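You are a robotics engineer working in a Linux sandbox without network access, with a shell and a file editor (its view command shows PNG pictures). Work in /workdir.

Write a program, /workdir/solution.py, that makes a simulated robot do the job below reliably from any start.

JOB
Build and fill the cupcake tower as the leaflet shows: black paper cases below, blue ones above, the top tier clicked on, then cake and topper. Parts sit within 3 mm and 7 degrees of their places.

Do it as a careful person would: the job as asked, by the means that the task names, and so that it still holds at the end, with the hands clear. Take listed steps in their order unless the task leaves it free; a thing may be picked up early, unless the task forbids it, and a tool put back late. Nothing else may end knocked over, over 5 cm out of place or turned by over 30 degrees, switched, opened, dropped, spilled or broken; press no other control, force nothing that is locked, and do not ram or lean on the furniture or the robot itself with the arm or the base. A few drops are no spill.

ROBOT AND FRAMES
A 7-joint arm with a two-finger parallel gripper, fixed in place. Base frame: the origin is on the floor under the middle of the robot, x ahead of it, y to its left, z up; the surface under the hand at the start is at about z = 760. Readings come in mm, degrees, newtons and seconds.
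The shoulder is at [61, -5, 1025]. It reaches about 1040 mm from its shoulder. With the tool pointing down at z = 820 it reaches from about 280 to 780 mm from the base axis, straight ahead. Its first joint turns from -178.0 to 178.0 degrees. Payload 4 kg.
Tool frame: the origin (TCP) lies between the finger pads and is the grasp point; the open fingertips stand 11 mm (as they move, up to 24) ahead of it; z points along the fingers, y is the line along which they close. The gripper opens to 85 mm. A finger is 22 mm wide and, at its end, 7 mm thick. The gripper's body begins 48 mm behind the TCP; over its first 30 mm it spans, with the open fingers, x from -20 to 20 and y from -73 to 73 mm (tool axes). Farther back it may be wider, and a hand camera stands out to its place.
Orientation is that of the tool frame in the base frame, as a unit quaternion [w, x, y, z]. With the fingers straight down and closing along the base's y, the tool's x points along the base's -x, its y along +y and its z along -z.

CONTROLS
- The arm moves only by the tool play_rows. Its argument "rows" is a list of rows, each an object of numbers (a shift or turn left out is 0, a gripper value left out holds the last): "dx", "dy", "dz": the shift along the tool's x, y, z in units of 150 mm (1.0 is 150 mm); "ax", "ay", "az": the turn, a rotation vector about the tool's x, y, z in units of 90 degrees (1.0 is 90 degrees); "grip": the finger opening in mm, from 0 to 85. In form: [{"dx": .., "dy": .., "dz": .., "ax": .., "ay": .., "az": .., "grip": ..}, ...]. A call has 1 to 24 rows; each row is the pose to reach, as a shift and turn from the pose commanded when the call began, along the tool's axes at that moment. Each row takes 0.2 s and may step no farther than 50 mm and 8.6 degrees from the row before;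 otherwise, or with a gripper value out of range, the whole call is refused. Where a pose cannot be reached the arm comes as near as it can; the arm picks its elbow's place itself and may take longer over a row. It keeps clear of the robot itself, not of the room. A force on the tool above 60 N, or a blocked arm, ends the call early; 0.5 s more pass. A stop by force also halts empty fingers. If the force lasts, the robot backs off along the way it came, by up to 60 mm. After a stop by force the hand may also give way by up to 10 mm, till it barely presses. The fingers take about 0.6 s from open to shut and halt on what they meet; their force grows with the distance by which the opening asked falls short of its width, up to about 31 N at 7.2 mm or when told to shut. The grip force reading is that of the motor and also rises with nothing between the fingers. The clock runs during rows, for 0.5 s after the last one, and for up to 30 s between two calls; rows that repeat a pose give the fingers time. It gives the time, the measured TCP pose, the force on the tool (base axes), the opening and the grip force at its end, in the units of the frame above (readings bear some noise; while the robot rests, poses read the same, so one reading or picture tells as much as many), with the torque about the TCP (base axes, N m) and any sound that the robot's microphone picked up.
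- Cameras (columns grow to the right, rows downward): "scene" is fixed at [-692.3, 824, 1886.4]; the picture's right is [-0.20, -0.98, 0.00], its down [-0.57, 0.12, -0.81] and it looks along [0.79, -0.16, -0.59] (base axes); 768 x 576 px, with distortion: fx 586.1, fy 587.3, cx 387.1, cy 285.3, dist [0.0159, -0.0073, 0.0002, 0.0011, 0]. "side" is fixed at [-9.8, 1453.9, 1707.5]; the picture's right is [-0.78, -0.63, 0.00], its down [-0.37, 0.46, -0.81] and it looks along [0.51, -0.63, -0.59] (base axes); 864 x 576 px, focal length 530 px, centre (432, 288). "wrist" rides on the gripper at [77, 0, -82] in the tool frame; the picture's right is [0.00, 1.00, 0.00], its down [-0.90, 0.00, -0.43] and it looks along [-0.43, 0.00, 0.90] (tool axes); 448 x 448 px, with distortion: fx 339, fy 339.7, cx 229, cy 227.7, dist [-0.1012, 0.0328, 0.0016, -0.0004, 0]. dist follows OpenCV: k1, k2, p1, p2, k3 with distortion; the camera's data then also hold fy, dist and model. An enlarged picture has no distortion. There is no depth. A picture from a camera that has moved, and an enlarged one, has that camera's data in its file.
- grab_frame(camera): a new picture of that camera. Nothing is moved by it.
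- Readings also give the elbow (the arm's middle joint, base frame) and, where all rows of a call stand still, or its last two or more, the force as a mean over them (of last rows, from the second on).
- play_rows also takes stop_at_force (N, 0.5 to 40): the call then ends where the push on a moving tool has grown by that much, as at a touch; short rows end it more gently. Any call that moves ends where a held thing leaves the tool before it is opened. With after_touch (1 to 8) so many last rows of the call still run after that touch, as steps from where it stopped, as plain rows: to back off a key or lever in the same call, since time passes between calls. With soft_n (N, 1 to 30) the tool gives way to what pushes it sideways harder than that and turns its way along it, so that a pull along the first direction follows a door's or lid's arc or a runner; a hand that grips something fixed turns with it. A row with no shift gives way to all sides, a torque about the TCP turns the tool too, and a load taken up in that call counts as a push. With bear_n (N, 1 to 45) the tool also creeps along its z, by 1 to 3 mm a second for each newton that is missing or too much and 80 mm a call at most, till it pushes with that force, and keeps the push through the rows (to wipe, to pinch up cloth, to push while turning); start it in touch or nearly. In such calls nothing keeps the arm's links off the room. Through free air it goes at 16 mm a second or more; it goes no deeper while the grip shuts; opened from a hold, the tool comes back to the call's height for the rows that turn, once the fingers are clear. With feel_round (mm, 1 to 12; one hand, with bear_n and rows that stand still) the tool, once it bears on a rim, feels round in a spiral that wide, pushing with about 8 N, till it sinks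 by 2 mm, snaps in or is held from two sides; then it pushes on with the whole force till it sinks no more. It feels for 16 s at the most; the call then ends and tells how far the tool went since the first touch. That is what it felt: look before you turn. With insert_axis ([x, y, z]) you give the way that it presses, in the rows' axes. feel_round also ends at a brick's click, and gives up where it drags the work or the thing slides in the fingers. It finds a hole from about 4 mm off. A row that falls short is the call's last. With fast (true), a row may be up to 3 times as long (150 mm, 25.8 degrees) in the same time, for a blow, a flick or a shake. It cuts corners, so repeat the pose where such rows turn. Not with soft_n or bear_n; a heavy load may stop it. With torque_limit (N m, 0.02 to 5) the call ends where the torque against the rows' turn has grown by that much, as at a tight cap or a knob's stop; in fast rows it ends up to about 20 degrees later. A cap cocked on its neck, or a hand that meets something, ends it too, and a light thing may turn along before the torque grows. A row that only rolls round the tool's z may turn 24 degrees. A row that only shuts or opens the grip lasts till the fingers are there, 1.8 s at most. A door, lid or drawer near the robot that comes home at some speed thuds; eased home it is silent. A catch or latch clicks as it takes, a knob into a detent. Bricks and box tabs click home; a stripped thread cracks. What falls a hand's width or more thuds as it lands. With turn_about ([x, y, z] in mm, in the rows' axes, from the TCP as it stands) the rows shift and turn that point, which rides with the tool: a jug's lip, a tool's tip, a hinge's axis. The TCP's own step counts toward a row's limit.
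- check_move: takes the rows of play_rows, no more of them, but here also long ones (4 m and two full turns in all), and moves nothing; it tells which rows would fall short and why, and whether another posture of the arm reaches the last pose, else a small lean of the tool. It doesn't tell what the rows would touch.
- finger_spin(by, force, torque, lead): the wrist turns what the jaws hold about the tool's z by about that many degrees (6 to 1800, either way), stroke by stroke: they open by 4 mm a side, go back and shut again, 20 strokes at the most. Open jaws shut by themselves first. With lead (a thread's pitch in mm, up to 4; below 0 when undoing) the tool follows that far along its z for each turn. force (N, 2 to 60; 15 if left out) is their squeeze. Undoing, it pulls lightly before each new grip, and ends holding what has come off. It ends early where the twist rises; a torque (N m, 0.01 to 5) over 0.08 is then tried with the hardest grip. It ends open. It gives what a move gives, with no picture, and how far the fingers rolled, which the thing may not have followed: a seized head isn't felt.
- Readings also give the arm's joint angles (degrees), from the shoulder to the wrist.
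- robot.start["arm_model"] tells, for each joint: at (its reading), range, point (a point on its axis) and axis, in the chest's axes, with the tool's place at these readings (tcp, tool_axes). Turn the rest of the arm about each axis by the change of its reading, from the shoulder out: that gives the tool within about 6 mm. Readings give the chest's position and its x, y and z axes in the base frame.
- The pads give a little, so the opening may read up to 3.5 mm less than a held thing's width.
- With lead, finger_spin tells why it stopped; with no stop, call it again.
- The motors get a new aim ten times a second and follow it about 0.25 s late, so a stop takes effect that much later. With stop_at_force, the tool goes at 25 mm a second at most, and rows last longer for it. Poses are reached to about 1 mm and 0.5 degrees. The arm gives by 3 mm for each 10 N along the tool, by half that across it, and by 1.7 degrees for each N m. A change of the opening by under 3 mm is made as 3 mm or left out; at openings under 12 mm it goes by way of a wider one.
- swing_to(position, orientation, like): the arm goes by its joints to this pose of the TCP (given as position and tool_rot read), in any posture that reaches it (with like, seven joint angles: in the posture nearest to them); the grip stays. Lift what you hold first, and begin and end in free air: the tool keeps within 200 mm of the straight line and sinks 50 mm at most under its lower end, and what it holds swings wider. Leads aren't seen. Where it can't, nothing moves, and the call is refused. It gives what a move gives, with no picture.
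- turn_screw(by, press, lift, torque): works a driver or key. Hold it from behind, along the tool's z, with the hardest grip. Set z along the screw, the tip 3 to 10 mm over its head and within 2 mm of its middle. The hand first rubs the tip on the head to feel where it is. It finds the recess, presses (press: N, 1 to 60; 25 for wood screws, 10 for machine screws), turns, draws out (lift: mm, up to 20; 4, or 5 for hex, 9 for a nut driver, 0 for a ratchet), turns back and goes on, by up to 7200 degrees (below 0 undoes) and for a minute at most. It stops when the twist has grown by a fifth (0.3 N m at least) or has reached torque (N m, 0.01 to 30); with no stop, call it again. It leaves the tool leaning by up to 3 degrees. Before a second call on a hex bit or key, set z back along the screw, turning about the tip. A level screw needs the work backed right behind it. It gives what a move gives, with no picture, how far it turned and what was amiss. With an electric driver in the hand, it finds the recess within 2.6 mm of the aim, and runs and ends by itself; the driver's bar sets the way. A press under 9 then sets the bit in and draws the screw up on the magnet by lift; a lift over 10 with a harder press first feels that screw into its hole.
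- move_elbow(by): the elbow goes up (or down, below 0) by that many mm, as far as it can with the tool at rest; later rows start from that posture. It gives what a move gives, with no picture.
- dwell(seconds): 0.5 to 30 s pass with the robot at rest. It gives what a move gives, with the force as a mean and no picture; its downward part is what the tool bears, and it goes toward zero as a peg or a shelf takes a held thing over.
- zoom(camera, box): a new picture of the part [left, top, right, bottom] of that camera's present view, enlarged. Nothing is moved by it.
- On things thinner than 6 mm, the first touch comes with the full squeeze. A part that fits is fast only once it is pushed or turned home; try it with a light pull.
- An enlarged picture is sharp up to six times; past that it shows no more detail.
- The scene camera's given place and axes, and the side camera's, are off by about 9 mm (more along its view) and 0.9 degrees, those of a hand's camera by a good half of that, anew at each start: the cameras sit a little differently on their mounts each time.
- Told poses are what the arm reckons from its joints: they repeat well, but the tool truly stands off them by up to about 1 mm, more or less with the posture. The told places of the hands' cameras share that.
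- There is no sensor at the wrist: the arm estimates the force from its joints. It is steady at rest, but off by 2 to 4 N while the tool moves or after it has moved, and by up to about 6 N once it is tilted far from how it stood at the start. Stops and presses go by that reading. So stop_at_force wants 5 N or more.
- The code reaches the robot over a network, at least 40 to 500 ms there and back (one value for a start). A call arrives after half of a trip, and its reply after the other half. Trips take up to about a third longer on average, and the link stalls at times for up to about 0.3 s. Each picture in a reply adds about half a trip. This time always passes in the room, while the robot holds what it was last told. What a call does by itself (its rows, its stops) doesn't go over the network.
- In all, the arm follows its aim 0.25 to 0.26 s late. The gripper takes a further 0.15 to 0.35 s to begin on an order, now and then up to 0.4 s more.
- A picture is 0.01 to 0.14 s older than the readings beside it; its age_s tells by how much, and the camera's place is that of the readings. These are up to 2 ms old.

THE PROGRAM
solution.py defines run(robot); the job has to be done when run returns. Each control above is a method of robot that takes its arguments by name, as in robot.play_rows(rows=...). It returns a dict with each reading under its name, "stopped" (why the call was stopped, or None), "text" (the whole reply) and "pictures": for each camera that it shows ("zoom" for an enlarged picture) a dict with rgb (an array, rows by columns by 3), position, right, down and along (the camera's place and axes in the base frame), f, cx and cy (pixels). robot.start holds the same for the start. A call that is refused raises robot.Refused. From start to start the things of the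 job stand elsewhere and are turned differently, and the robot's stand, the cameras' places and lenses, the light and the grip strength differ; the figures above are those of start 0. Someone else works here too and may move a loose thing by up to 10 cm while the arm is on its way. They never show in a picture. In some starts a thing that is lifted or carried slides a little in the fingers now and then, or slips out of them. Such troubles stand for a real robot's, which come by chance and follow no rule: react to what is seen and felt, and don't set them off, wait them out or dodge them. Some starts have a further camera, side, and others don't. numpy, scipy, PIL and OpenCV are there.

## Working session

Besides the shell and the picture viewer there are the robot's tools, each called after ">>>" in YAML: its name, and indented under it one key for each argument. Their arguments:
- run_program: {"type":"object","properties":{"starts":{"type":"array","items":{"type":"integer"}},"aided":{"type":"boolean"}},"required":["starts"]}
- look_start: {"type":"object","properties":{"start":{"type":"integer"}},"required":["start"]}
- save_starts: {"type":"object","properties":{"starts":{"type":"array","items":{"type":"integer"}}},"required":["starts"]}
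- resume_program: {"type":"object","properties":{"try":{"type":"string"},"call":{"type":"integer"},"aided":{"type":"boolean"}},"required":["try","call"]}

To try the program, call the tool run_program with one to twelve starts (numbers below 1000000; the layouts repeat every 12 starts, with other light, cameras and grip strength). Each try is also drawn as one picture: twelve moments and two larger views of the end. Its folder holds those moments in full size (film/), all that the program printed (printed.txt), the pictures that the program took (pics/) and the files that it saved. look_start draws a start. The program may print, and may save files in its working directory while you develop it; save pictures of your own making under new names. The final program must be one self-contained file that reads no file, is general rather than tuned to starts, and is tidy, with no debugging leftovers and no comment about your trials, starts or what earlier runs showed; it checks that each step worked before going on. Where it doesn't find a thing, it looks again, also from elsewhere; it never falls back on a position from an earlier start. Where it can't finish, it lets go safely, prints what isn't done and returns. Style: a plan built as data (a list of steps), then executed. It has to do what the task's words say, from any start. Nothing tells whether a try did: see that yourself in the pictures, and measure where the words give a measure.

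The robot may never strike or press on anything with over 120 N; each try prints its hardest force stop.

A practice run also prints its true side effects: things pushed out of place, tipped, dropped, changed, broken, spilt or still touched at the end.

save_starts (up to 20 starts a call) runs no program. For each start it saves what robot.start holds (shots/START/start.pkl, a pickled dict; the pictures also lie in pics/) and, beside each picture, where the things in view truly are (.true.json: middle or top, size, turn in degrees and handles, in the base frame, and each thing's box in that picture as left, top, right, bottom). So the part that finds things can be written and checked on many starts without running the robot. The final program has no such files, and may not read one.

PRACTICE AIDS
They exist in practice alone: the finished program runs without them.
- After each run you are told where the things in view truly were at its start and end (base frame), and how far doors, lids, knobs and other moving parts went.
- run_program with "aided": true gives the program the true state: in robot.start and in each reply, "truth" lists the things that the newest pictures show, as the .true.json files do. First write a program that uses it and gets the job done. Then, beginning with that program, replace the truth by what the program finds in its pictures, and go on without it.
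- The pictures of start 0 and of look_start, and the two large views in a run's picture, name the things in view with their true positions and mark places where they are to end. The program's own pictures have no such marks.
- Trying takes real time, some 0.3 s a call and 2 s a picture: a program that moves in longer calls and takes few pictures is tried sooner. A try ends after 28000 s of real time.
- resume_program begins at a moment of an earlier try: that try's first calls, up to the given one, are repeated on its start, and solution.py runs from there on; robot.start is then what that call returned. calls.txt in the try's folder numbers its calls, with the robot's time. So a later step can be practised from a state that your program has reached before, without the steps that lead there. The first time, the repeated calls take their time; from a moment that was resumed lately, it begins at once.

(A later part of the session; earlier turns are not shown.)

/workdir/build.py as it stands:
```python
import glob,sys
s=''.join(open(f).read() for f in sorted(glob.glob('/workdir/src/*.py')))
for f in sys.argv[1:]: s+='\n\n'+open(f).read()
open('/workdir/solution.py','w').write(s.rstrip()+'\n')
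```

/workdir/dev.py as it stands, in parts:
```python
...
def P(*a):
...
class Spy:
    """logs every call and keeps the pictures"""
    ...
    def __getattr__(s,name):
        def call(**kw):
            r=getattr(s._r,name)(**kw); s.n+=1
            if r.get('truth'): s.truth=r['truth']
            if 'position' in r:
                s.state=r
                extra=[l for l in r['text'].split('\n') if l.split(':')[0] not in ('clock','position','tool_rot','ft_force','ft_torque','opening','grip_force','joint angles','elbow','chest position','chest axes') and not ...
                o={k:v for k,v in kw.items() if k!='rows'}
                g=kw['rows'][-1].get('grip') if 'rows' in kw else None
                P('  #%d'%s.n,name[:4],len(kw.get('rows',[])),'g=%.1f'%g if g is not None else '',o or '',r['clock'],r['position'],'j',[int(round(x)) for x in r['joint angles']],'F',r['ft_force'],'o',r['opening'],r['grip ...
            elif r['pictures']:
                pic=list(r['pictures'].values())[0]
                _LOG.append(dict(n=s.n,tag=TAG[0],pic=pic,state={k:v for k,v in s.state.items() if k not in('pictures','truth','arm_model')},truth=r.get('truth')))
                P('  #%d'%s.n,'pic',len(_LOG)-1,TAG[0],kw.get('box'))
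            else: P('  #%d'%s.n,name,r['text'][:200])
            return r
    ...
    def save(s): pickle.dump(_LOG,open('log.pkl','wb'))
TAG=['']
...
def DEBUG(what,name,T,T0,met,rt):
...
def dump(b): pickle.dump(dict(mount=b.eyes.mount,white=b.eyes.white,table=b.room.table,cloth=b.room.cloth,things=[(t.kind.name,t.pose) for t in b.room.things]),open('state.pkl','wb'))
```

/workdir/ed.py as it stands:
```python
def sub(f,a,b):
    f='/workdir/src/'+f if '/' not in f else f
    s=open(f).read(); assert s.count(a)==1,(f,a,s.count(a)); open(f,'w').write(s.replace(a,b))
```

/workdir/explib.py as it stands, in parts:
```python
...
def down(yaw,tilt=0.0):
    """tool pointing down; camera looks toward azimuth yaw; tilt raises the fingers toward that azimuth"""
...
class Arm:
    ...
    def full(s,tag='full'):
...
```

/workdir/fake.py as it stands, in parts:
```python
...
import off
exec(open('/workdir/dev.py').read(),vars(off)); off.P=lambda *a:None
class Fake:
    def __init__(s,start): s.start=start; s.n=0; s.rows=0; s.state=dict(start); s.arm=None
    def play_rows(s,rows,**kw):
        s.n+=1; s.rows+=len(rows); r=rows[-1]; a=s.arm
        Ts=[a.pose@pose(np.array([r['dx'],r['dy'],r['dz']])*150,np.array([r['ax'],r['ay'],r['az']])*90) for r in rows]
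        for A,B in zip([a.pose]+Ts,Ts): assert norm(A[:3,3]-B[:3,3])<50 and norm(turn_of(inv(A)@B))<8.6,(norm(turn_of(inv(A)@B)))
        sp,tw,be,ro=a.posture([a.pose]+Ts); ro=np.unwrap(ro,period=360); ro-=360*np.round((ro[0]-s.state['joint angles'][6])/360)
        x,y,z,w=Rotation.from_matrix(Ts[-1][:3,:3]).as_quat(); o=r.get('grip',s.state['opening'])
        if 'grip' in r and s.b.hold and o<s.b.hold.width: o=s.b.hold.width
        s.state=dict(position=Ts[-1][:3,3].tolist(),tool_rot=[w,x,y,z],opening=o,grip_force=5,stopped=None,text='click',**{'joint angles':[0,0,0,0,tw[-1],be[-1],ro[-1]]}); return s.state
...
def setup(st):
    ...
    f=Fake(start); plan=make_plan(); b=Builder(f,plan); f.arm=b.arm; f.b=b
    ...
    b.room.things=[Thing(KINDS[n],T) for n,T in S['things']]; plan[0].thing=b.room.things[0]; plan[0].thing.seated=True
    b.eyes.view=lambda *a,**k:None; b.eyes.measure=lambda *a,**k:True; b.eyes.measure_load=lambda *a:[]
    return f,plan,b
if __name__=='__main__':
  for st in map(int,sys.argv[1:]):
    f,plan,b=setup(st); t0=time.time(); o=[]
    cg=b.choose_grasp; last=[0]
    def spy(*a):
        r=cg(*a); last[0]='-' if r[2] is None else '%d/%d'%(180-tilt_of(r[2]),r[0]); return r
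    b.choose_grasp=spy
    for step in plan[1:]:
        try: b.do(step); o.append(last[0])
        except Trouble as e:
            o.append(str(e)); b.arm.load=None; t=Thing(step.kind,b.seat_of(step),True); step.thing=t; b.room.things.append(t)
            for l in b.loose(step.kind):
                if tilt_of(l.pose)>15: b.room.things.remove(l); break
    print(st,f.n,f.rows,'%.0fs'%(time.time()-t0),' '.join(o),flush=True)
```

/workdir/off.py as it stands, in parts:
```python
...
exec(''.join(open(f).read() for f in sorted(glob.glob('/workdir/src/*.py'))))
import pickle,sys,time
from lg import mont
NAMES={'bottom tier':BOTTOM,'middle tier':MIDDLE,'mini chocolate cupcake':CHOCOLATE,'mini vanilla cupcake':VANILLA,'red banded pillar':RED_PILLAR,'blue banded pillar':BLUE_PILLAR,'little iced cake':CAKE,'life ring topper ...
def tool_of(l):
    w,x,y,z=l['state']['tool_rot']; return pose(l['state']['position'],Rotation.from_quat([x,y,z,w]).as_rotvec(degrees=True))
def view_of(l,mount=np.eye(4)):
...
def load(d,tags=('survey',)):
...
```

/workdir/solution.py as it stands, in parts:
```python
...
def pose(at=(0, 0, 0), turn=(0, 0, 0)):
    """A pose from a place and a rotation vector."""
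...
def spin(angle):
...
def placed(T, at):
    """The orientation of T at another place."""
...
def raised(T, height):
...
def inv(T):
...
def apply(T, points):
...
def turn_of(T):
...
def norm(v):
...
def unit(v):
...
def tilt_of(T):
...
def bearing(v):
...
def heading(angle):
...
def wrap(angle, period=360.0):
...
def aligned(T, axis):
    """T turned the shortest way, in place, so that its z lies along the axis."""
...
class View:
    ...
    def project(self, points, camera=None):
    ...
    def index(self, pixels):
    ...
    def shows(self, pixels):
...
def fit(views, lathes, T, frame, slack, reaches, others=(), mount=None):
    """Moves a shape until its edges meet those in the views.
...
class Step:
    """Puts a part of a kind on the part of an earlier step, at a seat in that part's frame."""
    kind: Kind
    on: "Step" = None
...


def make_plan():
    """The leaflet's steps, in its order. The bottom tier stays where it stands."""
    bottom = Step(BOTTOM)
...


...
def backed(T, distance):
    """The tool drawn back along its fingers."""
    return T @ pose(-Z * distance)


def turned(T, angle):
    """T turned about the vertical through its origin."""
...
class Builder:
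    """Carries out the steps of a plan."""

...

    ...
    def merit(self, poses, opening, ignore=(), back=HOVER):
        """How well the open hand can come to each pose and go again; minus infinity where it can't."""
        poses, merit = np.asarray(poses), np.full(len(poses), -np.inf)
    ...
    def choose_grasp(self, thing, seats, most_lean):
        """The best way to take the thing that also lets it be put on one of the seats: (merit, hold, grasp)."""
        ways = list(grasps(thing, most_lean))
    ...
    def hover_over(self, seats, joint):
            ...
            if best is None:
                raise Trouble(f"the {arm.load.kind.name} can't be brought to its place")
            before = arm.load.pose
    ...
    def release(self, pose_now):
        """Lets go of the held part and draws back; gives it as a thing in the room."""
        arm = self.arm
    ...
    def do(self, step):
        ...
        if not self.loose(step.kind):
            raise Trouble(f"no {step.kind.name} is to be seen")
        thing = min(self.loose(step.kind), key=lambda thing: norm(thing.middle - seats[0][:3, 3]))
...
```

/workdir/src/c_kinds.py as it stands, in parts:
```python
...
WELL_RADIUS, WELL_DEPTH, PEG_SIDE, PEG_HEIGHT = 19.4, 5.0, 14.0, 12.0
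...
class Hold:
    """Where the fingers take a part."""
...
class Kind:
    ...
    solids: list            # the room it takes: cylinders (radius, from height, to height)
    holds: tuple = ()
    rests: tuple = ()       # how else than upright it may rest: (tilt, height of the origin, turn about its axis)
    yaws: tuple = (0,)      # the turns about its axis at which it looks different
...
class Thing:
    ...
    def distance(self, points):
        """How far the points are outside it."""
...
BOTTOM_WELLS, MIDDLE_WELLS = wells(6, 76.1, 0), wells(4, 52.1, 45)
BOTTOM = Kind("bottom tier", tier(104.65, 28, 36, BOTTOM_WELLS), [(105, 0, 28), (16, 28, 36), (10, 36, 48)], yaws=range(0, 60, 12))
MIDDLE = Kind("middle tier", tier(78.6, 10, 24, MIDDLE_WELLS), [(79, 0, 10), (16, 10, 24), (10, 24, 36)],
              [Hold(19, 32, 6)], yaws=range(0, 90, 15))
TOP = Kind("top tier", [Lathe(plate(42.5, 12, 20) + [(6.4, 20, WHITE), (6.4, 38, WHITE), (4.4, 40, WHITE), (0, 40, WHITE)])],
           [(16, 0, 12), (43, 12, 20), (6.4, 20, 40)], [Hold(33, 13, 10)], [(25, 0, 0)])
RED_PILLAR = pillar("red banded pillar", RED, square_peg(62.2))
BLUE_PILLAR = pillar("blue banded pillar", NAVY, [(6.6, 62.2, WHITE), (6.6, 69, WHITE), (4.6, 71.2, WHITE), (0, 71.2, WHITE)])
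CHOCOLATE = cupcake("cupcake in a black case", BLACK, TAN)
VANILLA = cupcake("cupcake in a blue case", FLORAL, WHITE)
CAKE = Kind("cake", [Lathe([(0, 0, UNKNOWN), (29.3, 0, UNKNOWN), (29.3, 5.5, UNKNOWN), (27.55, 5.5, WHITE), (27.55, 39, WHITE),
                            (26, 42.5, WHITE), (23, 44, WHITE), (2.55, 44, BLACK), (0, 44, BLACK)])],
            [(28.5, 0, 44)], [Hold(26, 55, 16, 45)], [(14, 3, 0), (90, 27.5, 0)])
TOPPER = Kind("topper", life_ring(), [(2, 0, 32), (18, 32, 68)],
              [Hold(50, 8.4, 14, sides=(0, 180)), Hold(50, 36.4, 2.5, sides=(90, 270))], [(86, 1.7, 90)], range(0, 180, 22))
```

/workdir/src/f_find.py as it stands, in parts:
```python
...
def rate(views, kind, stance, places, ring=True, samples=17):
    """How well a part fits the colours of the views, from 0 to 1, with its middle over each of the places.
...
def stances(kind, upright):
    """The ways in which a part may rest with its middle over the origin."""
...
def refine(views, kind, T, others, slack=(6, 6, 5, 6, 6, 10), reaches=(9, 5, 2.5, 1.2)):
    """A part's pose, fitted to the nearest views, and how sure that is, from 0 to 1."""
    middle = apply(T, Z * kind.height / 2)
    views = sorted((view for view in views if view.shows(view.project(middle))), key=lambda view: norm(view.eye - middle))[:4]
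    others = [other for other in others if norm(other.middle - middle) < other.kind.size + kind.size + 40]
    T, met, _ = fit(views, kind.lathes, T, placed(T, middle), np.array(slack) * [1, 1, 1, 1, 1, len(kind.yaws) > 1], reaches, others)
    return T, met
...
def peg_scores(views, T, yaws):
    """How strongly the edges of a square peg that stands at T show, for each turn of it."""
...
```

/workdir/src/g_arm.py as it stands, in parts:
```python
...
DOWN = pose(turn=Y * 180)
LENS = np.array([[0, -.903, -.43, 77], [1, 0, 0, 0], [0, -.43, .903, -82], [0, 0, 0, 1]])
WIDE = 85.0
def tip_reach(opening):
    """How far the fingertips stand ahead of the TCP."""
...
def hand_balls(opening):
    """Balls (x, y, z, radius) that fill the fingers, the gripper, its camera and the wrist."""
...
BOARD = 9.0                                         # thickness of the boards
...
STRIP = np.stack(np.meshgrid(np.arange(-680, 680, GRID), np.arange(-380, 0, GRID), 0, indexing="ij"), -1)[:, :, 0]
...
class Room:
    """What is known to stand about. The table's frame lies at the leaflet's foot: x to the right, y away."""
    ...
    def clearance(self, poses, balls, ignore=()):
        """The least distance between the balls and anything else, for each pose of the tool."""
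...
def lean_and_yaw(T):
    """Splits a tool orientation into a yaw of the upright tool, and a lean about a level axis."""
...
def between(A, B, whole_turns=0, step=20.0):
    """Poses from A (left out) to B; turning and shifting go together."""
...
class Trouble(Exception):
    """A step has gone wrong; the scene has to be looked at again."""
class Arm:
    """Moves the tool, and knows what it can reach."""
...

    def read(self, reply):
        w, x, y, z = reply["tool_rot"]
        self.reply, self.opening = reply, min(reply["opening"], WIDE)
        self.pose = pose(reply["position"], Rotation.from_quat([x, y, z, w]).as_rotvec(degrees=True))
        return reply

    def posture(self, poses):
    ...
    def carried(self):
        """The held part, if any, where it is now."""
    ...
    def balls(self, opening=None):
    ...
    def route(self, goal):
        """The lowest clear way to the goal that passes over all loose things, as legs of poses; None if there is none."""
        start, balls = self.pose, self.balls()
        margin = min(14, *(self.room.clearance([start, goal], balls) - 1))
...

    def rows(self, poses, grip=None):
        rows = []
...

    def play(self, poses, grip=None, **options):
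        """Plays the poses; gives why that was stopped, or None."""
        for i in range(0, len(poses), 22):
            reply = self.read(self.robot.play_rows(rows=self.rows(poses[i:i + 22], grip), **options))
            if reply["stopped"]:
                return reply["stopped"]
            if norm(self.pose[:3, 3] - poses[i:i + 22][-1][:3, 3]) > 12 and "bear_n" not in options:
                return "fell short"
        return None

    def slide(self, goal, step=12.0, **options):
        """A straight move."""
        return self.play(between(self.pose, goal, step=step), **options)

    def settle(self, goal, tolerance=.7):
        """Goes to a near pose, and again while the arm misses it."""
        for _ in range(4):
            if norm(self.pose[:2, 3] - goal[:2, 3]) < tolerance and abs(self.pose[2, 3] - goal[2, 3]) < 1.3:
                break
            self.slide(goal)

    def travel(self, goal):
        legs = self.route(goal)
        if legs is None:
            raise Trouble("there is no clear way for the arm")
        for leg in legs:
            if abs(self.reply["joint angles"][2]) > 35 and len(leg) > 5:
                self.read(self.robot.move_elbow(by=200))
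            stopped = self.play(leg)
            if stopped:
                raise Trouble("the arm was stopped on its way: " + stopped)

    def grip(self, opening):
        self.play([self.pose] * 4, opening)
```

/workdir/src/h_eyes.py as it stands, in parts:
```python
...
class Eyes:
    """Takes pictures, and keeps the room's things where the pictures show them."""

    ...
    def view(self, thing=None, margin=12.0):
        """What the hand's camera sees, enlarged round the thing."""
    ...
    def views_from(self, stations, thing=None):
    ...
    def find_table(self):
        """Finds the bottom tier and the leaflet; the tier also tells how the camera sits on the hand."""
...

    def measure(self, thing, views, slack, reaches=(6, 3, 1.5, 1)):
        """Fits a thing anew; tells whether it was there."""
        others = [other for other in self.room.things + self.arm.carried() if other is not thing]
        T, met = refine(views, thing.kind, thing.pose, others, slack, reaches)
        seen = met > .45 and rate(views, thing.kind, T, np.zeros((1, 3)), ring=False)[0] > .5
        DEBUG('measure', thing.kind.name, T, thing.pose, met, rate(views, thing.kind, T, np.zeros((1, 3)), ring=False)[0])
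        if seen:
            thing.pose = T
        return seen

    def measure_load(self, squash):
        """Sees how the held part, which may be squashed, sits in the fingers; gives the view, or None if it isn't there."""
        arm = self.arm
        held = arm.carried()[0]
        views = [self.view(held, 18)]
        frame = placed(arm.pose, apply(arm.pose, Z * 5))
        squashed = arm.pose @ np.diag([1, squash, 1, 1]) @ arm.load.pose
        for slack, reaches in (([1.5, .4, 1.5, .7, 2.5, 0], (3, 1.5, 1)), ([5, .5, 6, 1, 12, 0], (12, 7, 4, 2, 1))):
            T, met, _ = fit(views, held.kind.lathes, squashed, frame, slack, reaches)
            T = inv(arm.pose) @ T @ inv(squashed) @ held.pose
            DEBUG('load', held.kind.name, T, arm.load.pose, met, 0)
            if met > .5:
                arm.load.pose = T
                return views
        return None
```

```bash
cd /workdir
python3 - <<'E'
from ed import sub
# ---- arm: track the commanded pose
sub('g_arm.py','''    def read(self, reply):
        w, x, y, z = reply["tool_rot"]
        self.reply, self.opening = reply, min(reply["opening"], WIDE)
        self.pose = pose(reply["position"], Rotation.from_quat([x, y, z, w]).as_rotvec(degrees=True))
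        return reply
''','''    def read(self, reply, command=None):
        """Takes in a reply. Each move lands a little beside the commanded pose, so that one is tracked as well."""
        w, x, y, z = reply["tool_rot"]
        self.reply, self.opening = reply, min(reply["opening"], WIDE)
        self.pose = self.command = pose(reply["position"], Rotation.from_quat([x, y, z, w]).as_rotvec(degrees=True))
        if command is not None:
            miss = inv(command) @ self.pose
            if norm(miss[:3, 3]) < 1.7 and norm(turn_of(miss)) < .8:
                self.command = command @ pose(.3 * miss[:3, 3], .3 * turn_of(miss))
''')
s=open('src/g_arm.py').read()
s=s[:s.index('    def rows(self')]+'''    def play(self, poses, grip=None, **options):
        """Plays the poses; gives why that was stopped, or None."""
        for part in (poses[i:i + 22] for i in range(0, len(poses), 22)):
            steps = inv(self.command) @ np.array(part)
            rows = [dict(zip(("dx", "dy", "dz", "ax", "ay", "az"), np.r_[step[:3, 3] / 150, turn_of(step) / 90].tolist()),
                         **({} if grip is None else {"grip": float(grip)})) for step in steps]
            reply = self.robot.play_rows(rows=rows, **options)
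            free = not reply["stopped"] and "bear_n" not in options
            self.read(reply, part[-1] if free else None)
            if reply["stopped"] or free and norm(self.pose[:3, 3] - part[-1][:3, 3]) > 12:
                return reply["stopped"] or "it fell short"
        return None

    def slide(self, goal, step=12.0, **options):
        """A straight move."""
        return self.play(between(self.command, goal, step=step), **options)

    def feel(self, goal, force):
        """A straight move that ends at a touch. The force reading wavers, so it takes two stops in one place."""
        for _ in range(4):
            start = self.pose
            if not self.slide(goal, stop_at_force=force) or norm(self.pose[:3, 3] - goal[:3, 3]) < 2.5:
                return True
            if norm(self.pose[:3, 3] - start[:3, 3]) < 1.5:
                break
        return False

    def travel(self, goal):
        legs = self.route(goal)
        if legs is None:
            raise Trouble("there is no clear way for the arm")
        for leg in legs:
            if abs(self.reply["joint angles"][2]) > 35 and len(leg) > 5:
                self.read(self.robot.move_elbow(by=200))
            stopped = self.play(leg)
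            if stopped:
                raise Trouble("the arm was stopped on its way: " + stopped)

    def grip(self, opening):
        self.play([self.command] * 4, min(opening, WIDE))


'''
s=s.replace("start, balls = self.pose, self.balls()","start, balls = self.command, self.balls()")
open('src/g_arm.py','w').write(s)
# ---- finding: refine takes the views as they come
sub('f_find.py','''    middle = apply(T, Z * kind.height / 2)
    views = sorted((view for view in views if view.shows(view.project(middle))), key=lambda view: norm(view.eye - middle))[:4]
    others''','''    middle = apply(T, Z * kind.height / 2)
    if len(views) > 2:
        views = sorted((view for view in views if view.shows(view.project(middle))), key=lambda view: norm(view.eye - middle))[:4]
    others''')
# ---- eyes
s=open('src/h_eyes.py').read()
s=s[:s.index('    def measure(self')]+'''    def measure(self, thing, views, slack, reaches=(6, 3, 1.5, 1)):
        """Fits a thing anew; tells whether it was there. A seated one is partly hidden, so only its edges count."""
        others = [other for other in self.room.things + self.arm.carried() if other is not thing]
        T, met = refine(views, thing.kind, thing.pose, others, slack, reaches)
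        seen = met > .55 and (thing.seated or rate(views, thing.kind, T, np.zeros((1, 3)), False, 41)[0] > .45)
        DEBUG('measure', thing.kind.name, T, thing.pose, met, rate(views, thing.kind, T, np.zeros((1, 3)), False, 41)[0])
        if seen:
            thing.pose = T
        return seen

    def inspect(self, thing, views=()):
        """Measures a thing from two sides, taking the views that are lacking; tells whether it was there."""
        others = [other for other in self.room.things if other is not thing]

        def worth(turn):
            toward = heading(bearing(thing.middle - self.arm.shoulder) + turn)
            sight = thing.middle + np.arange(30, 200, 10)[:, None] * unit(Z - toward)
            across = [abs(np.cross(toward, heading(bearing(thing.middle - view.eye)))[2]) for view in views]
            return min([20] + [other.distance(sight).min() for other in others]) + 12 * sum(across)

        views, turns = list(views), [-45, 45, -70, 70, -95, 95, -125, 125]
        while turns and len(views) < 2:
            turn = max(turns, key=worth)
            turns.remove(turn)
            views += self.views_from([(thing.middle, turn, 45 if abs(turn) < 100 else 30, 240 + thing.kind.size)], thing)
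        return (self.measure(thing, views, (3, 3, 3, 4, 4, 4), (5, 2.5, 1.2, 1)) or
                self.measure(thing, views, (6, 6, 8, 8, 8, 10), (13, 8, 4, 2, 1)))

    def measure_load(self, squash):
        """Sees how the held part, which may be squashed, sits in the fingers; gives the view, or None if it isn't there."""
        arm = self.arm
        held = arm.carried()[0]
        views = [self.view(held, 18)]
        frame = placed(arm.pose, apply(arm.pose, Z * 5))
        squashed = arm.pose @ np.diag([1, squash, 1, 1]) @ arm.load.pose
        others = [other for other in self.room.things if norm(other.middle - held.middle) < 220]
        (T, met, _), (far, far_met, _) = (fit(views, held.kind.lathes, squashed, frame, slack, reaches, others) for slack, reaches in
                                          (([.8, .4, 2.5, .7, 2.5, 1.5], (4, 2, 1, 1)), ([4, .5, 8, 1, 10, 4], (13, 8, 4, 2, 1))))
        DEBUG('load', held.kind.name, inv(arm.pose) @ T @ inv(squashed) @ held.pose, arm.load.pose, met, 0)
        DEBUG('   far', held.kind.name, inv(arm.pose) @ far @ inv(squashed) @ held.pose, arm.load.pose, far_met, 0)
        if max(met, far_met) < .5:
            return None
        arm.load.pose = inv(arm.pose) @ (far if far_met > met + .1 else T) @ inv(squashed) @ held.pose
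        return views


'''
open('src/h_eyes.py','w').write(s)
sub('c_kinds.py',"Hold(50, 8.4, 14, sides=(0, 180))","Hold(50, 8.4, 14, 6.3, (0, 180))")
sub('c_kinds.py',"    holds: tuple = ()\n","    holds: tuple = ()       # the best one first\n")
E
cat > src/i_build.py <<'E'
# ---------------------------------------------------------------- the plan

@dataclass
class Joint:
    depth: float        # how far the part sinks in
    turns: int          # in how many turns about its axis the part is right; 0: in any
    lean: float         # how far the hand may lean from the part's axis
    keyed: bool = False
    click: bool = False


WELL = Joint(WELL_DEPTH, 0, 35)
SQUARE = Joint(PEG_HEIGHT, 4, 20, keyed=True)
SNAP = Joint(9, 0, 20, click=True)
DOWEL = Joint(20, 0, 35)
HOLE = Joint(20, 2, 90)
TABLE = Joint(0, 0, 120)


@dataclass(eq=False)
class Step:
    """Puts a part of a kind on the part of an earlier step, at a seat in that part's frame."""
    kind: Kind
    on: "Step" = None
    seat: np.ndarray = None
    joint: Joint = None
    thing: Thing = None     # the part, once it is seen to sit right


def make_plan():
    """The leaflet's steps, in its order. The bottom tier stays where it stands."""
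    bottom = Step(BOTTOM)
    red = Step(RED_PILLAR, bottom, Z * 36, SQUARE)
    lower = [Step(CHOCOLATE, bottom, well + Z * (28 - WELL_DEPTH), WELL) for well in BOTTOM_WELLS]
    middle = Step(MIDDLE, red, Z * 62, SQUARE)
    blue = Step(BLUE_PILLAR, middle, Z * 24, SQUARE)
    upper = [Step(VANILLA, middle, well + Z * (10 - WELL_DEPTH), WELL) for well in MIDDLE_WELLS]
    top = Step(TOP, blue, Z * 62, SNAP)
    cake = Step(CAKE, top, Z * 20, DOWEL)
    topper = Step(TOPPER, cake, Z * 24, HOLE)
    return [bottom, red, *lower, middle, blue, *upper, top, cake, topper]


# ---------------------------------------------------------------- handling

HOVER = 75.0
PITCHES = (0, 10, 18, 26, 35, 45, 55, 65, 78, 90, 100, 110, 120)
BEST_MERIT = 22.0


def backed(T, distance):
    """The tool drawn back along its fingers."""
    return T @ pose(-Z * distance)


def grasps(thing, most_lean):
    """The ways to take a thing: (hold, how awkward, the tool's pose in the thing's frame)."""
    up = thing.pose[2, :3]
    for rank, hold in enumerate(thing.kind.holds):
        for side in hold.sides or bearing(up) * (tilt_of(thing.pose) > 4) + np.arange(0, 360, 15):
            for pitch in sorted({sign * p for p in PITCHES if p <= most_lean for sign in (1, -1)}):
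                for dip in {hold.dip, min(hold.dip, 6) if pitch else hold.dip}:
                    grasp = pose(Z * hold.height, Z * side) @ pose(turn=Y * pitch) @ backed(DOWN, tip_reach(hold.width) - dip)
                    if up @ grasp[:3, 2] < -.5:
                        yield hold, .35 * abs(pitch) + 3 * (dip < hold.dip) + 25 * rank, grasp


class Hand:
    """Takes parts, and puts them down."""

    def __init__(self, arm, eyes, room):
        self.arm, self.eyes, self.room = arm, eyes, room
        self.hold, self.origin = None, None

    def merit(self, poses, opening, ignore=()):
        """How well the open hand can come to each pose and go again; minus infinity where it can't."""
        poses, merit = np.asarray(poses), np.full(len(poses), -np.inf)
        ease = np.minimum(self.arm.ease(poses), self.arm.ease(backed(poses, HOVER)))
        able = ease > 0
        if able.any():
            gap = np.min([self.room.clearance(backed(poses[able], d), hand_balls(opening), ignore) for d in (0, 22, 45)], axis=0)
            merit[able] = np.where(gap > .8, BEST_MERIT * (.6 * np.minimum(gap / 9, 1) + .4 * np.minimum(ease[able] / 22, 1)), -np.inf)
        return merit

    def turning(self, poses):
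        """What it costs to turn the hand to each pose."""
        return .01 * np.abs(wrap(np.array([lean_and_yaw(T)[1] for T in poses]) - lean_and_yaw(self.arm.pose)[1]))

    def choose_grasp(self, thing, seats, joint):
        """The best way to take the thing that also lets it be put on one of the seats: (merit, hold, grasp)."""
        ways, rated = list(grasps(thing, joint.lean)), []
        for hold in thing.kind.holds:
            own = [way for way in ways if way[0] is hold]
            if own and seats:
                poses = thing.pose @ np.array([grasp for *_, grasp in own])
                merits = self.merit(poses, hold.width + 20, [thing] * (thing.kind is TOPPER)) - self.turning(poses)
                rated += [(merit - cost, hold, grasp) for merit, (_, cost, grasp) in zip(merits, own)]
        best = (-np.inf, None, None)
        for merit, hold, grasp in sorted(rated, key=lambda entry: -entry[0]):
            if merit + BEST_MERIT <= best[0] + 1:
                break
            total = merit + self.merit(np.array(seats) @ grasp, hold.width + 12, [thing]).max()
            if total > best[0]:
                best = (total, hold, grasp)
        return best

    def stands_flat(self, thing):
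        """Whether the thing stands upright on the cloth or a board; if so, its pose is set to that."""
        height = thing.pose[2, 3] - self.room.level
        support = 0 if height < BOARD / 2 else BOARD
        flat = tilt_of(thing.pose) < 6 and abs(height - support) < 3.5 and thing.kind is not TOPPER
        if flat:
            thing.pose = raised(aligned(thing.pose, Z), support - height)
        return flat

    def approach(self, thing, seats, joint):
        """Brings the open hand over the thing and measures it from there; gives the pose in which to take it."""
        arm, eyes, name = self.arm, self.eyes, thing.kind.name
        checked = not self.stands_flat(thing) and eyes.inspect(thing)
        for _ in range(4):
            _, self.hold, grasp = self.choose_grasp(thing, seats, joint)
            if grasp is None:
                raise Trouble(f"the {name} can't be reached")
            hover = backed(thing.pose @ grasp, HOVER)
            arm.travel(hover)
            arm.grip(self.hold.width + 20)
            TAG[0] = 'hover'
            views = [eyes.view(thing)]
            if eyes.measure(thing, views, (4, 4, .7, 1, 1, 5) if self.stands_flat(thing) else (2, 2, 1, 1.5, 1.5, 2)) or checked:
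                goal = thing.pose @ grasp
                if norm(backed(goal, HOVER)[:3, 3] - hover[:3, 3]) < 9 and self.merit([goal], arm.opening, [thing])[0] > -np.inf:
                    return goal
            else:
                checked = eyes.inspect(thing, views)
                if not checked:
                    break
        raise Trouble(f"the {name} is no longer where it was")

    def pick(self, thing, seats, joint):
        arm, name = self.arm, thing.kind.name
        goal = self.approach(thing, seats, joint)
        arm.slide(backed(goal, 55))
        if not arm.feel(goal, 7):
            arm.slide(backed(goal, HOVER))
            raise Trouble(f"the fingers met something on their way to the {name}")
        arm.grip(self.hold.squeeze)
        held = inv(arm.pose) @ thing.pose
        arm.load, self.origin = Thing(thing.kind, pose(-Y * apply(held, Z * self.hold.height)[1]) @ held), thing.pose
        self.room.things.remove(thing)
        stopped = self.holds() and arm.slide(raised(arm.command, 28), step=7)
        if stopped or not self.holds():
            raise Trouble(f"the {name} didn't come up with the fingers")

    def holds(self):
        if self.hold.squeeze:
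            return self.arm.reply["grip_force"] > .6
        return abs(self.arm.opening - self.hold.width) < 6.5

    def look_at_load(self):
        """Sees how the held part sits in the fingers."""
        arm, kind = self.arm, self.arm.load.kind
        TAG[0] = 'load'
        views = self.holds() and self.eyes.measure_load(min((arm.opening + 1) / self.hold.width, 1) if self.hold.squeeze else 1)
        if not views:
            raise Trouble(f"the {kind.name} has slipped")
        if kind is RED_PILLAR:
            yaws = np.arange(0, 90, 1.5)
            scores = peg_scores(views, arm.pose @ arm.load.pose @ pose(Z * 62.2), yaws)
            P('peg yaw', wrap(yaws[gaussian_filter1d(scores, 2, mode="wrap").argmax()], 90))
            arm.load.pose = arm.load.pose @ spin(wrap(yaws[gaussian_filter1d(scores, 2, mode="wrap").argmax()], 90))

    def carry(self, seats, joint):
        """Carries the held part over the best of the seats; gives that seat's number."""
        arm = self.arm
        goals = np.array(seats) @ inv(arm.load.pose)
        merit = self.merit(goals, self.hold.width + 12) - self.turning(goals)
        for i in np.argsort(-merit)[:8]:
            if merit[i] > -np.inf and arm.route(raised(goals[i], joint.depth + 25)) is not None:
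                arm.travel(raised(goals[i], joint.depth + 25))
                return i
        raise Trouble(f"the {arm.load.kind.name} can't be brought to its place")

    def hover(self, seats, joint):
        """Carries the held part over a seat, and again if it turns out to sit askew; gives that seat's number."""
        for _ in range(3):
            number, before = self.carry(seats, joint), self.arm.load.pose
            self.look_at_load()
            if norm(turn_of(inv(before) @ self.arm.load.pose)) < 6:
                break
        return number

    def short_of(self, seat):
        """How far the held part is above the seat."""
        return (self.arm.pose @ self.arm.load.pose)[2, 3] - seat[2, 3]

    def lower(self, seat, joint):
        goal = seat @ inv(self.arm.load.pose)
        if self.short_of(seat) > joint.depth + 5:
            self.arm.feel(raised(goal, joint.depth + 4), 8)
        self.arm.feel(raised(goal, -1), 6)
        P('short', self.short_of(seat))

    def press(self, poses, force):
        self.arm.play(poses, bear_n=force, insert_axis=(self.arm.command[:3, :3].T @ -Z).tolist())

    def turned_on(self, seat, angle):
        """The tool's pose, at its present height, with the held part turned so far from the seat."""
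        goal = seat @ spin(angle) @ inv(self.arm.load.pose)
        return raised(goal, self.arm.command[2, 3] - goal[2, 3])

    def twist_in(self, seat, joint):
        """Turns the held part on a square peg, under a light push, until it drops; gives how far it was turned."""
        way = max((1, -1), key=lambda way: self.arm.ease([self.turned_on(seat, way * a) for a in (35, 70, 105)]).min())
        for angle in way * np.arange(8, 105, 8):
            self.press([self.turned_on(seat, angle - way * rest) for rest in (6, 4, 2, 0, 0)], 5)
            P('twist', angle, self.short_of(seat))
            if self.short_of(seat) < joint.depth - 2:
                self.lower(seat @ spin(angle), joint)
                if self.short_of(seat) < 3:
                    break
        return angle

    def click_home(self):
        for force in (30, 42):
            self.press([self.arm.command] * 10, force)
            if "snap" in self.arm.reply["text"] or "click" in self.arm.reply["text"]:
                break

    def release(self, seat):
        """Lets go of the held part and draws back; gives it as a thing in the room."""
        arm = self.arm
        thing = Thing(arm.load.kind, seat)
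        arm.grip(self.hold.width + 12)
        arm.load = None
        self.room.things.append(thing)
        arm.slide(backed(arm.command, HOVER))
        return thing

    def parking(self, thing):
        """Places on the bare cloth where the thing could be left for a moment."""
        room, size = self.room, thing.kind.size
        spots = apply(room.table, STRIP[room.cloth > size + 6])
        free = np.min([other.distance(spots + Z * 15) for other in room.things if other is not thing], axis=0)
        worth = np.minimum(free - size, 45) - .1 * np.abs(norm(spots - self.arm.shoulder) - 580)
        spots, chosen = spots[free > size + 10][np.argsort(-worth[free > size + 10])], []
        while len(spots) and len(chosen) < 4:
            chosen.append(pose(spots[0]))
            spots = spots[norm(spots - spots[0]) > 70]
        return chosen

    def make_ready(self, thing, seats, joint):
        """Sets down a thing that can't go straight to its seat: upright, or else lying a handier way round."""
        spots = self.parking(thing)
        upright = [spot @ spin(yaw) for spot in spots for yaw in range(0, 360, 15) if thing.kind is not TOPPER]
        rests = upright
        if self.choose_grasp(thing, upright, TABLE)[2] is None:
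            self.room.things.remove(thing)
            lying = [Thing(thing.kind, spot @ way @ spin(bearing(way[2]) - bearing(thing.pose[2])))
                     for spot in spots[:2] for way in stances(thing.kind, False)[::2] if tilt_of(way) > 45]
            merits = [self.choose_grasp(other, upright[:24] or seats, TABLE if upright else joint)[0] for other in lying]
            rests = [other.pose for other, merit in zip(lying, merits) if merit > max(merits) - 8]
            self.room.things.append(thing)
        self.pick(thing, rests, TABLE)
        rest = rests[self.hover(rests, TABLE)]
        self.lower(rest, TABLE)
        self.release(rest)

    def let_go(self):
        """Empties the hand: a part that is still held is put back where it was taken from."""
        arm = self.arm
        if arm.load is None:
            return
        if self.holds():
            try:
                self.carry([self.origin], TABLE)
                self.lower(self.origin, TABLE)
            except Trouble:
                arm.feel(raised(arm.command, -self.short_of(pose(Z * self.room.level))), 6)
        self.room.things.remove(self.release(self.origin))


# ---------------------------------------------------------------- building

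ATTEMPTS = 6
SHIFT_ALLOWED, TURN_ALLOWED = 3.0, 7.0
PLAY = 3.0      # how far a part can turn on a square peg, either way


class Builder:
    """Carries out the steps of a plan."""

    def __init__(self, robot, plan):
        self.robot, self.plan, self.room = robot, plan, Room()
        self.arm = Arm(robot, self.room)
        self.eyes = Eyes(robot, self.arm, self.room)
        self.hand = Hand(self.arm, self.eyes, self.room)

    def survey(self):
        TAG[0] = 'survey'
        self.eyes.survey([step.kind for step in self.plan if step.thing is None])

    def take_stock(self):
        """Finds the bottom tier, and then the other parts."""
        self.room.things = []
        TAG[0] = 'cal'
        self.plan[0].thing = self.eyes.find_table()
        self.room.things = [self.plan[0].thing]
        self.survey()

    def seats(self, step):
        """The poses in which the step's part is right. The bottom tier sets the turn of all parts."""
        seat = placed(self.plan[0].thing.pose, apply(aligned(step.on.thing.pose, Z), step.seat))
        count = step.joint.turns or 24
        return [aligned(seat, Z) @ spin(360 * k / count) for k in range(count)]

    def gauge(self):
        """The highest part of the tower that shows well where the tower stands."""
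        return [step.thing for step in self.plan if step.thing and step.kind in (BOTTOM, MIDDLE, TOP, CAKE)][-1]

    def measure_tower(self, views, slack=2.0):
        gauge = self.gauge()
        before = gauge.pose[:3, 3]
        reaches = [reach for reach in (16, 8, 4, 2, 1, 1) if reach <= 2 * slack]
        seen = self.eyes.measure(gauge, views, (slack, slack, .5, .3, .3, slack), reaches)
        for thing in self.room.things:
            if thing.seated and thing is not gauge:
                thing.pose = pose(gauge.pose[:3, 3] - before) @ thing.pose
        return seen

    def fetch(self, step):
        """Takes up a part for the step, setting it down on the way if the hand needs another grip."""
        seats = self.seats(step)
        for _ in range(4):
            things = [thing for thing in self.room.things if thing.kind is step.kind and not thing.seated]
            things = [thing for thing in things if norm(thing.pose[:3, 3] - seats[0][:3, 3]) < 30] or things
            if not things:
                raise Trouble(f"no {step.kind.name} is to be seen")
            merits = [self.hand.choose_grasp(thing, seats, step.joint)[0] for thing in things]
            P('merits', np.round(merits, 1))
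            if max(merits) > -np.inf:
                return self.hand.pick(things[np.argmax(merits)], seats, step.joint)
            self.hand.make_ready(min(things, key=lambda thing: tilt_of(thing.pose)), seats, step.joint)
        raise Trouble(f"the {step.kind.name} can't be taken so that it would go on")

    def even_out(self, seat, angle):
        """After a twist, turns back the tier that was dragged along, and leaves the held part in the middle of its play."""
        gauge, way = self.gauge(), np.sign(angle)
        TAG[0] = 'base'
        self.measure_tower([self.eyes.view()], 4)
        dragged = max(way * wrap(bearing(gauge.pose[:3, 0]) - bearing(self.plan[0].thing.pose[:3, 0]), 90), 0)
        P('dragged', dragged)
        turns = [*np.linspace(0, -dragged, 5), -dragged, *np.linspace(-dragged, PLAY - dragged, 3)]
        self.arm.play([self.hand.turned_on(seat, angle + way * turn) for turn in turns])
        gauge.pose = gauge.pose @ spin(-way * dragged)

    def insert(self, step, wary):
        """Puts the held part into its joint; gives the seat."""
        hand, joint = self.hand, step.joint
        for _ in range(4):
            number = hand.hover(self.seats(step), joint)
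            TAG[0] = 'base'
            if not self.measure_tower([self.eyes.view()]) and wary:
                raise Trouble("the tower isn't where it was")
            seat = self.seats(step)[number]
            hand.lower(seat, joint)
            if joint.keyed and hand.short_of(seat) > 3:
                angle = hand.twist_in(seat, joint)
                if hand.short_of(seat) < 3:
                    self.even_out(seat, angle)
            if joint.click and hand.short_of(seat) < joint.depth - 1.5:
                hand.click_home()
            if hand.hold.squeeze and hand.holds():
                hand.look_at_load()
            if hand.short_of(seat) < 4:
                return seat
        raise Trouble(f"the {step.kind.name} doesn't go in")

    def put(self, step, wary):
        """Puts a part in the step's place; gives it, as it is then seen to sit."""
        self.fetch(step)
        thing = self.hand.release(self.insert(step, wary))
        TAG[0] = 'after'
        if not self.eyes.inspect(thing, [self.eyes.view(thing)]):
            self.room.things.remove(thing)
            raise Trouble(f"the {step.kind.name} didn't stay in its place")
        return thing

    def recover(self, step):
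        """Empties the hand and looks at everything again; gives the step's part if that is on the tower."""
        self.hand.let_go()
        TAG[0] = 'recover'
        views = self.eyes.views_from([(self.gauge().middle, turn, 35, 380) for turn in (60, -60)])
        if not self.measure_tower(views, 8) and self.gauge().kind is BOTTOM and self.plan[1].thing is None:
            return self.take_stock()
        self.room.things = [thing for thing in self.room.things if thing.seated or thing.distance(self.seats(step)[0][:3, 3]) > 10]
        thing = Thing(step.kind, self.seats(step)[0])
        if self.eyes.inspect(thing):
            self.room.things.append(thing)
            return thing
        return self.survey()

    def judge(self, step, thing, share):
        """Counts the step as done if the thing sits within a share of what is allowed."""
        seat = min(self.seats(step), key=lambda seat: norm(turn_of(inv(seat) @ thing.pose)))
        turn = norm(turn_of(inv(seat) @ thing.pose)) if len(thing.kind.yaws) > 1 else tilt_of(thing.pose)
        P('judge', (thing.pose[:3, 3] - seat[:3, 3]).round(1), 'turn %.1f' % turn)
        if norm(thing.pose[:3, 3] - seat[:3, 3]) < share * SHIFT_ALLOWED and turn < share * TURN_ALLOWED:
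            thing.pose = placed(aligned(thing.pose, Z), seat[:3, 3])
            thing.seated, step.thing = True, thing

    def carry_out(self, step):
        """Works on a step until its part is seen to sit right; gives why that failed, or None."""
        trouble = None
        for attempt in range(ATTEMPTS):
            try:
                if step.on is None:
                    return self.take_stock()
                thing = self.recover(step) if trouble else None
                self.judge(step, thing or self.put(step, attempt == 0), .8 if attempt < 2 else 1)
                trouble = None
                if step.thing:
                    return None
            except (Trouble, self.robot.Refused) as error:
                P('TROUBLE', error)
                trouble = str(error)
        return trouble or f"the {step.kind.name} doesn't sit right"


def run(robot):
    plan = make_plan()
    builder = Builder(robot, plan)
    for number, step in enumerate(plan):
        failure = builder.carry_out(step)
        if failure:
            builder.hand.let_go()
            print(f"Stopped, as {failure}. Not done: " + ", ".join(later.kind.name for later in plan[number:]))
            return
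    print("The tower is built, and each part was seen to sit right.")
E
cat >> dev.py <<'E'
KINDS={k.name:k for k in (BOTTOM,MIDDLE,TOP,CAKE,RED_PILLAR,BLUE_PILLAR,TOPPER,CHOCOLATE,VANILLA)}
_SNAPS={}
def snap(b,i):
    """the builder's state before step i, for resume_program"""
    r=b.robot; th=b.room.things
    _SNAPS[i]=dict(n=r.n,mount=b.eyes.mount,white=b.eyes.white,table=b.room.table,level=b.room.level,cloth=None if b.room.cloth is None else b.room.cloth.astype(np.float16),
        things=[(t.kind.name,t.pose,t.seated) for t in th],done=[th.index(s.thing) if s.thing else None for s in b.plan],
        start={k:v for k,v in r.start.items() if k in('arm_model','chest position')},wrist={k:(v if k!='rgb' else v.shape) for k,v in b.eyes.wrist.items()})
    pickle.dump(_SNAPS,open('snaps.pkl','wb'))
def restore(robot,S):
    robot.start=dict(robot.start,**S['start']); robot.start['pictures']={'wrist':dict(S['wrist'],rgb=np.zeros(S['wrist']['rgb'],np.uint8))}; robot.n=S['n']
    b=Builder(robot,make_plan()); b.eyes.mount,b.eyes.white=S['mount'],S['white']; b.room.table,b.room.level,b.room.cloth=S['table'],S['level'],S['cloth'].astype(float)
    b.room.things=[Thing(KINDS[n],T,s) for n,T,s in S['things']]
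    for s,k in zip(b.plan,S['done']): s.thing=None if k is None else b.room.things[k]
    return b
E
cat > exp7.py <<'E'
SKIP=(); RESUME=None; LAST=99
def run(robot):
    robot=Spy(robot)
    if RESUME:
        import base64,zlib
        first,S=pickle.loads(zlib.decompress(base64.b64decode(RESUME))); b=restore(robot,S); dump(b)
    else: first,b=0,Builder(robot,make_plan())
    try:
        for i,step in enumerate(b.plan):
            if i<first or i in SKIP or i>LAST: continue
            snap(b,i); P('=== step',i,step.kind.name,'call',robot.n); f=b.carry_out(step)
            if i==0: dump(b)
            if f: b.hand.let_go(); P('FAILED',f); print('FAILED',i,f); break
        else: print('DONE')
    finally: robot.save()
E
cat > resume.py <<'E'
# python3 resume.py RUN STEP [extra python line]: builds a solution.py that goes on from that step; prints the call number
import sys,glob,pickle,base64,zlib,subprocess
d=glob.glob(f'/workdir/runs/{sys.argv[1]}*')[0]; i=int(sys.argv[2]); S=pickle.load(open(d+'/snaps.pkl','rb'))[i]
open('/tmp/res.py','w').write('RESUME=%r\n'%base64.b64encode(zlib.compress(pickle.dumps((i,S))))+'\n'.join(sys.argv[3:])+'\n')
subprocess.run(['python3','/workdir/build.py','/workdir/dev.py','/workdir/exp7.py','/tmp/res.py']); print(d,'call',S['n'])
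E
python3 - <<'E'
s=open('/workdir/off.py').read()
s=s.replace("import pickle,sys,time\n","import pickle,sys,time\nTAG=['']\ndef P(*a): pass\ndef DEBUG(*a): pass\n")
open('/workdir/off.py','w').write(s)
s=open('/workdir/fake.py').read()
s=s.replace("exec(open('/workdir/dev.py').read(),vars(off)); off.P=lambda *a:None\n","")
s=s.replace("Ts=[a.pose@","Ts=[a.command@").replace("s.b.hold","s.b.hand.hold").replace("def __init__(s,start): s.start=start;","Refused=KeyError\n    def __init__(s,start): s.start=start;")
s=s.replace("b.eyes.view=lambda *a,**k:None;","b.eyes.view=lambda *a,**k:type('V',(),dict(eye=(b.arm.pose@LENS)[:3,3]));").replace("b.eyes.measure_load=lambda *a:[]","b.hand.look_at_load=lambda *a:[]")
s=s[:s.index("if __name__")]+'''if __name__=='__main__':
  for st in map(int,sys.argv[1:]):
    f,plan,b=setup(st); t0=time.time(); o=[]
    pk=b.hand.pick
    def spy(thing,seats,joint):
        t=tilt_of(thing.pose); pk(thing,seats,joint); o.append(('[park t%d>%d]'%(t,tilt_of(seats[0])) if joint is TABLE else '[t%d]'%t if t>9 else '')+'%d'%(180-tilt_of(b.arm.load.pose)))
    b.hand.pick=spy
    for step in plan[1:]:
        try: b.judge(step,b.put(step,True),1); assert step.thing
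        except Trouble as e:
            o.append(str(e)); b.arm.load=None; t=Thing(step.kind,b.seats(step)[0],True); step.thing=t; b.room.things.append(t)
    print(st,f.n,f.rows,'%.0fs'%(time.time()-t0),' '.join(o),flush=True)
'''
open('/workdir/fake.py','w').write(s)
E
export OMP_NUM_THREADS=1 OPENBLAS_NUM_THREADS=1; (python3 fake.py 24 25 26 27 28 29 > /tmp/f1.txt 2>&1 & python3 fake.py 30 31 32 33 34 35 > /tmp/f2.txt 2>&1; wait); cat /tmp/f1.txt /tmp/f2.txt
```

```text
24 253 1927 12s 0 0 0 0 9 9 17 0 0 0 0 10 9 0 0 0
25 242 1728 13s 0 0 0 0 0 9 10 0 0 0 0 18 17 10 10 26
26 276 2100 15s 0 0 0 0 0 0 0 0 0 10 0 9 [park t76>81]90 [t81]35 10 0 0
27 284 2267 15s 0 0 0 0 10 18 [park t74>81]89 [t81]26 0 0 0 0 10 10 0 [t12]9 0
28 245 1778 10s 0 0 0 10 0 0 0 0 0 0 10 10 [t78]34 10 0 10
29 253 1896 10s 0 0 0 0 0 9 10 0 0 0 0 0 10 [t20]17 0 0
30 246 1798 14s 0 0 0 0 10 10 26 0 0 0 0 10 18 0 0 0
31 256 1979 12s 0 0 0 0 0 0 0 0 0 0 0 0 0 [t25]17 0 0
32 259 1825 14s 0 0 0 0 0 10 17 0 [park t89>0]77 9 0 0 9 9 10 0 10
33 258 1925 10s 0 0 0 0 0 0 9 0 0 0 0 10 [t78]35 10 0 0
34 274 2069 20s 0 0 0 0 0 0 10 0 0 0 0 0 [park t77>81]78 [t81]26 10 0 10
35 268 2003 11s [park t89>0]45 0 0 0 0 0 0 17 0 0 0 0 0 10 10 0 26
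```

```bash
cd /workdir
python3 build.py dev.py exp7.py
```

```text
(no output)
```

>>> run_program:
  starts: [24]
  aided: true

```text
start 24: the program ran to its end; ended at 1042 s after 370 calls; force stops 0; side effects: tower cupcake0 broken; tower cupcake1 broken; picture: runs/013_start24/film.png
truly, at the start (base frame, mm): bottom tier middle [424.0, 473.0, 784.0], turned -43.0 degrees; mini chocolate cupcake middle [163.0, 811.0, 793.0], turned -79.0 degrees; mini chocolate cupcake middle [272.0, 705.0, 793.0], turned -42.0 degrees; mini chocolate cupcake middle [119.0, 661.0, 793.0], turned -17.0 degrees; mini chocolate cupcake middle [297.0, 603.0, 793.0], turned 36.0 degrees; mini chocolate cupcake middle [26.0, 704.0, 793.0], turned 47.0 degrees; mini chocolate cupcake middle [166.0, 596.0, 793.0], turned -34.0 degrees; mini vanilla cupcake middle [217.0, 758.0, 793.0], turned -67.0 degrees; mini vanilla cupcake middle [110.0, 756.0, 793.0], turned -30.0 degrees; mini vanilla cupcake middle [219.0, 650.0, 793.0], turned -63.0 degrees; mini vanilla cupcake middle [196.0, 523.0, 793.0], turned 65.0 degrees; red banded pillar middle [537.0, 206.0, 806.0], turned 37.0 degrees; blue banded pillar middle [409.0, 278.0, 795.0], turned 32.0 degrees; middle tier middle [605.0, 307.0, 787.0], turned -46.0 degrees; little iced cake middle [583.0, 139.0, 791.0], turned 9.0 degrees; life ring topper middle [654.0, 94.0, 804.0], turned -46.0 degrees
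truly, at the end (base frame, mm): bottom tier middle [424.0, 473.0, 784.0], turned -43.0 degrees; mini chocolate cupcake middle [164.0, 812.0, 793.0], turned -79.0 degrees; mini chocolate cupcake middle [348.0, 448.0, 807.0], turned 17.0 degrees; mini chocolate cupcake middle [497.0, 496.0, 807.0], turned -59.0 degrees; mini chocolate cupcake middle [480.0, 421.0, 807.0], turned 40.0 degrees; mini chocolate cupcake middle [368.0, 524.0, 807.0], turned 34.0 degrees; mini chocolate cupcake middle [442.0, 547.0, 807.0], turned -61.0 degrees; mini vanilla cupcake middle [217.0, 758.0, 793.0], turned -67.0 degrees; mini vanilla cupcake middle [110.0, 756.0, 793.0], turned -30.0 degrees; mini vanilla cupcake middle [219.0, 650.0, 793.0], turned -63.0 degrees; mini vanilla cupcake middle [196.0, 523.0, 793.0], turned 65.0 degrees; red banded pillar middle [424.0, 473.0, 833.0], turned 139.0 degrees; blue banded pillar middle [409.0, 278.0, 795.0], turned 32.0 degrees; middle tier middle [605.0, 307.0, 787.0], turned -46.0 degrees; little iced cake middle [583.0, 139.0, 791.0], turned 9.0 degrees; life ring topper middle [654.0, 94.0, 804.0], turned -46.0 degrees
FAILED 6 the cupcake in a black case is no longer where it was
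```

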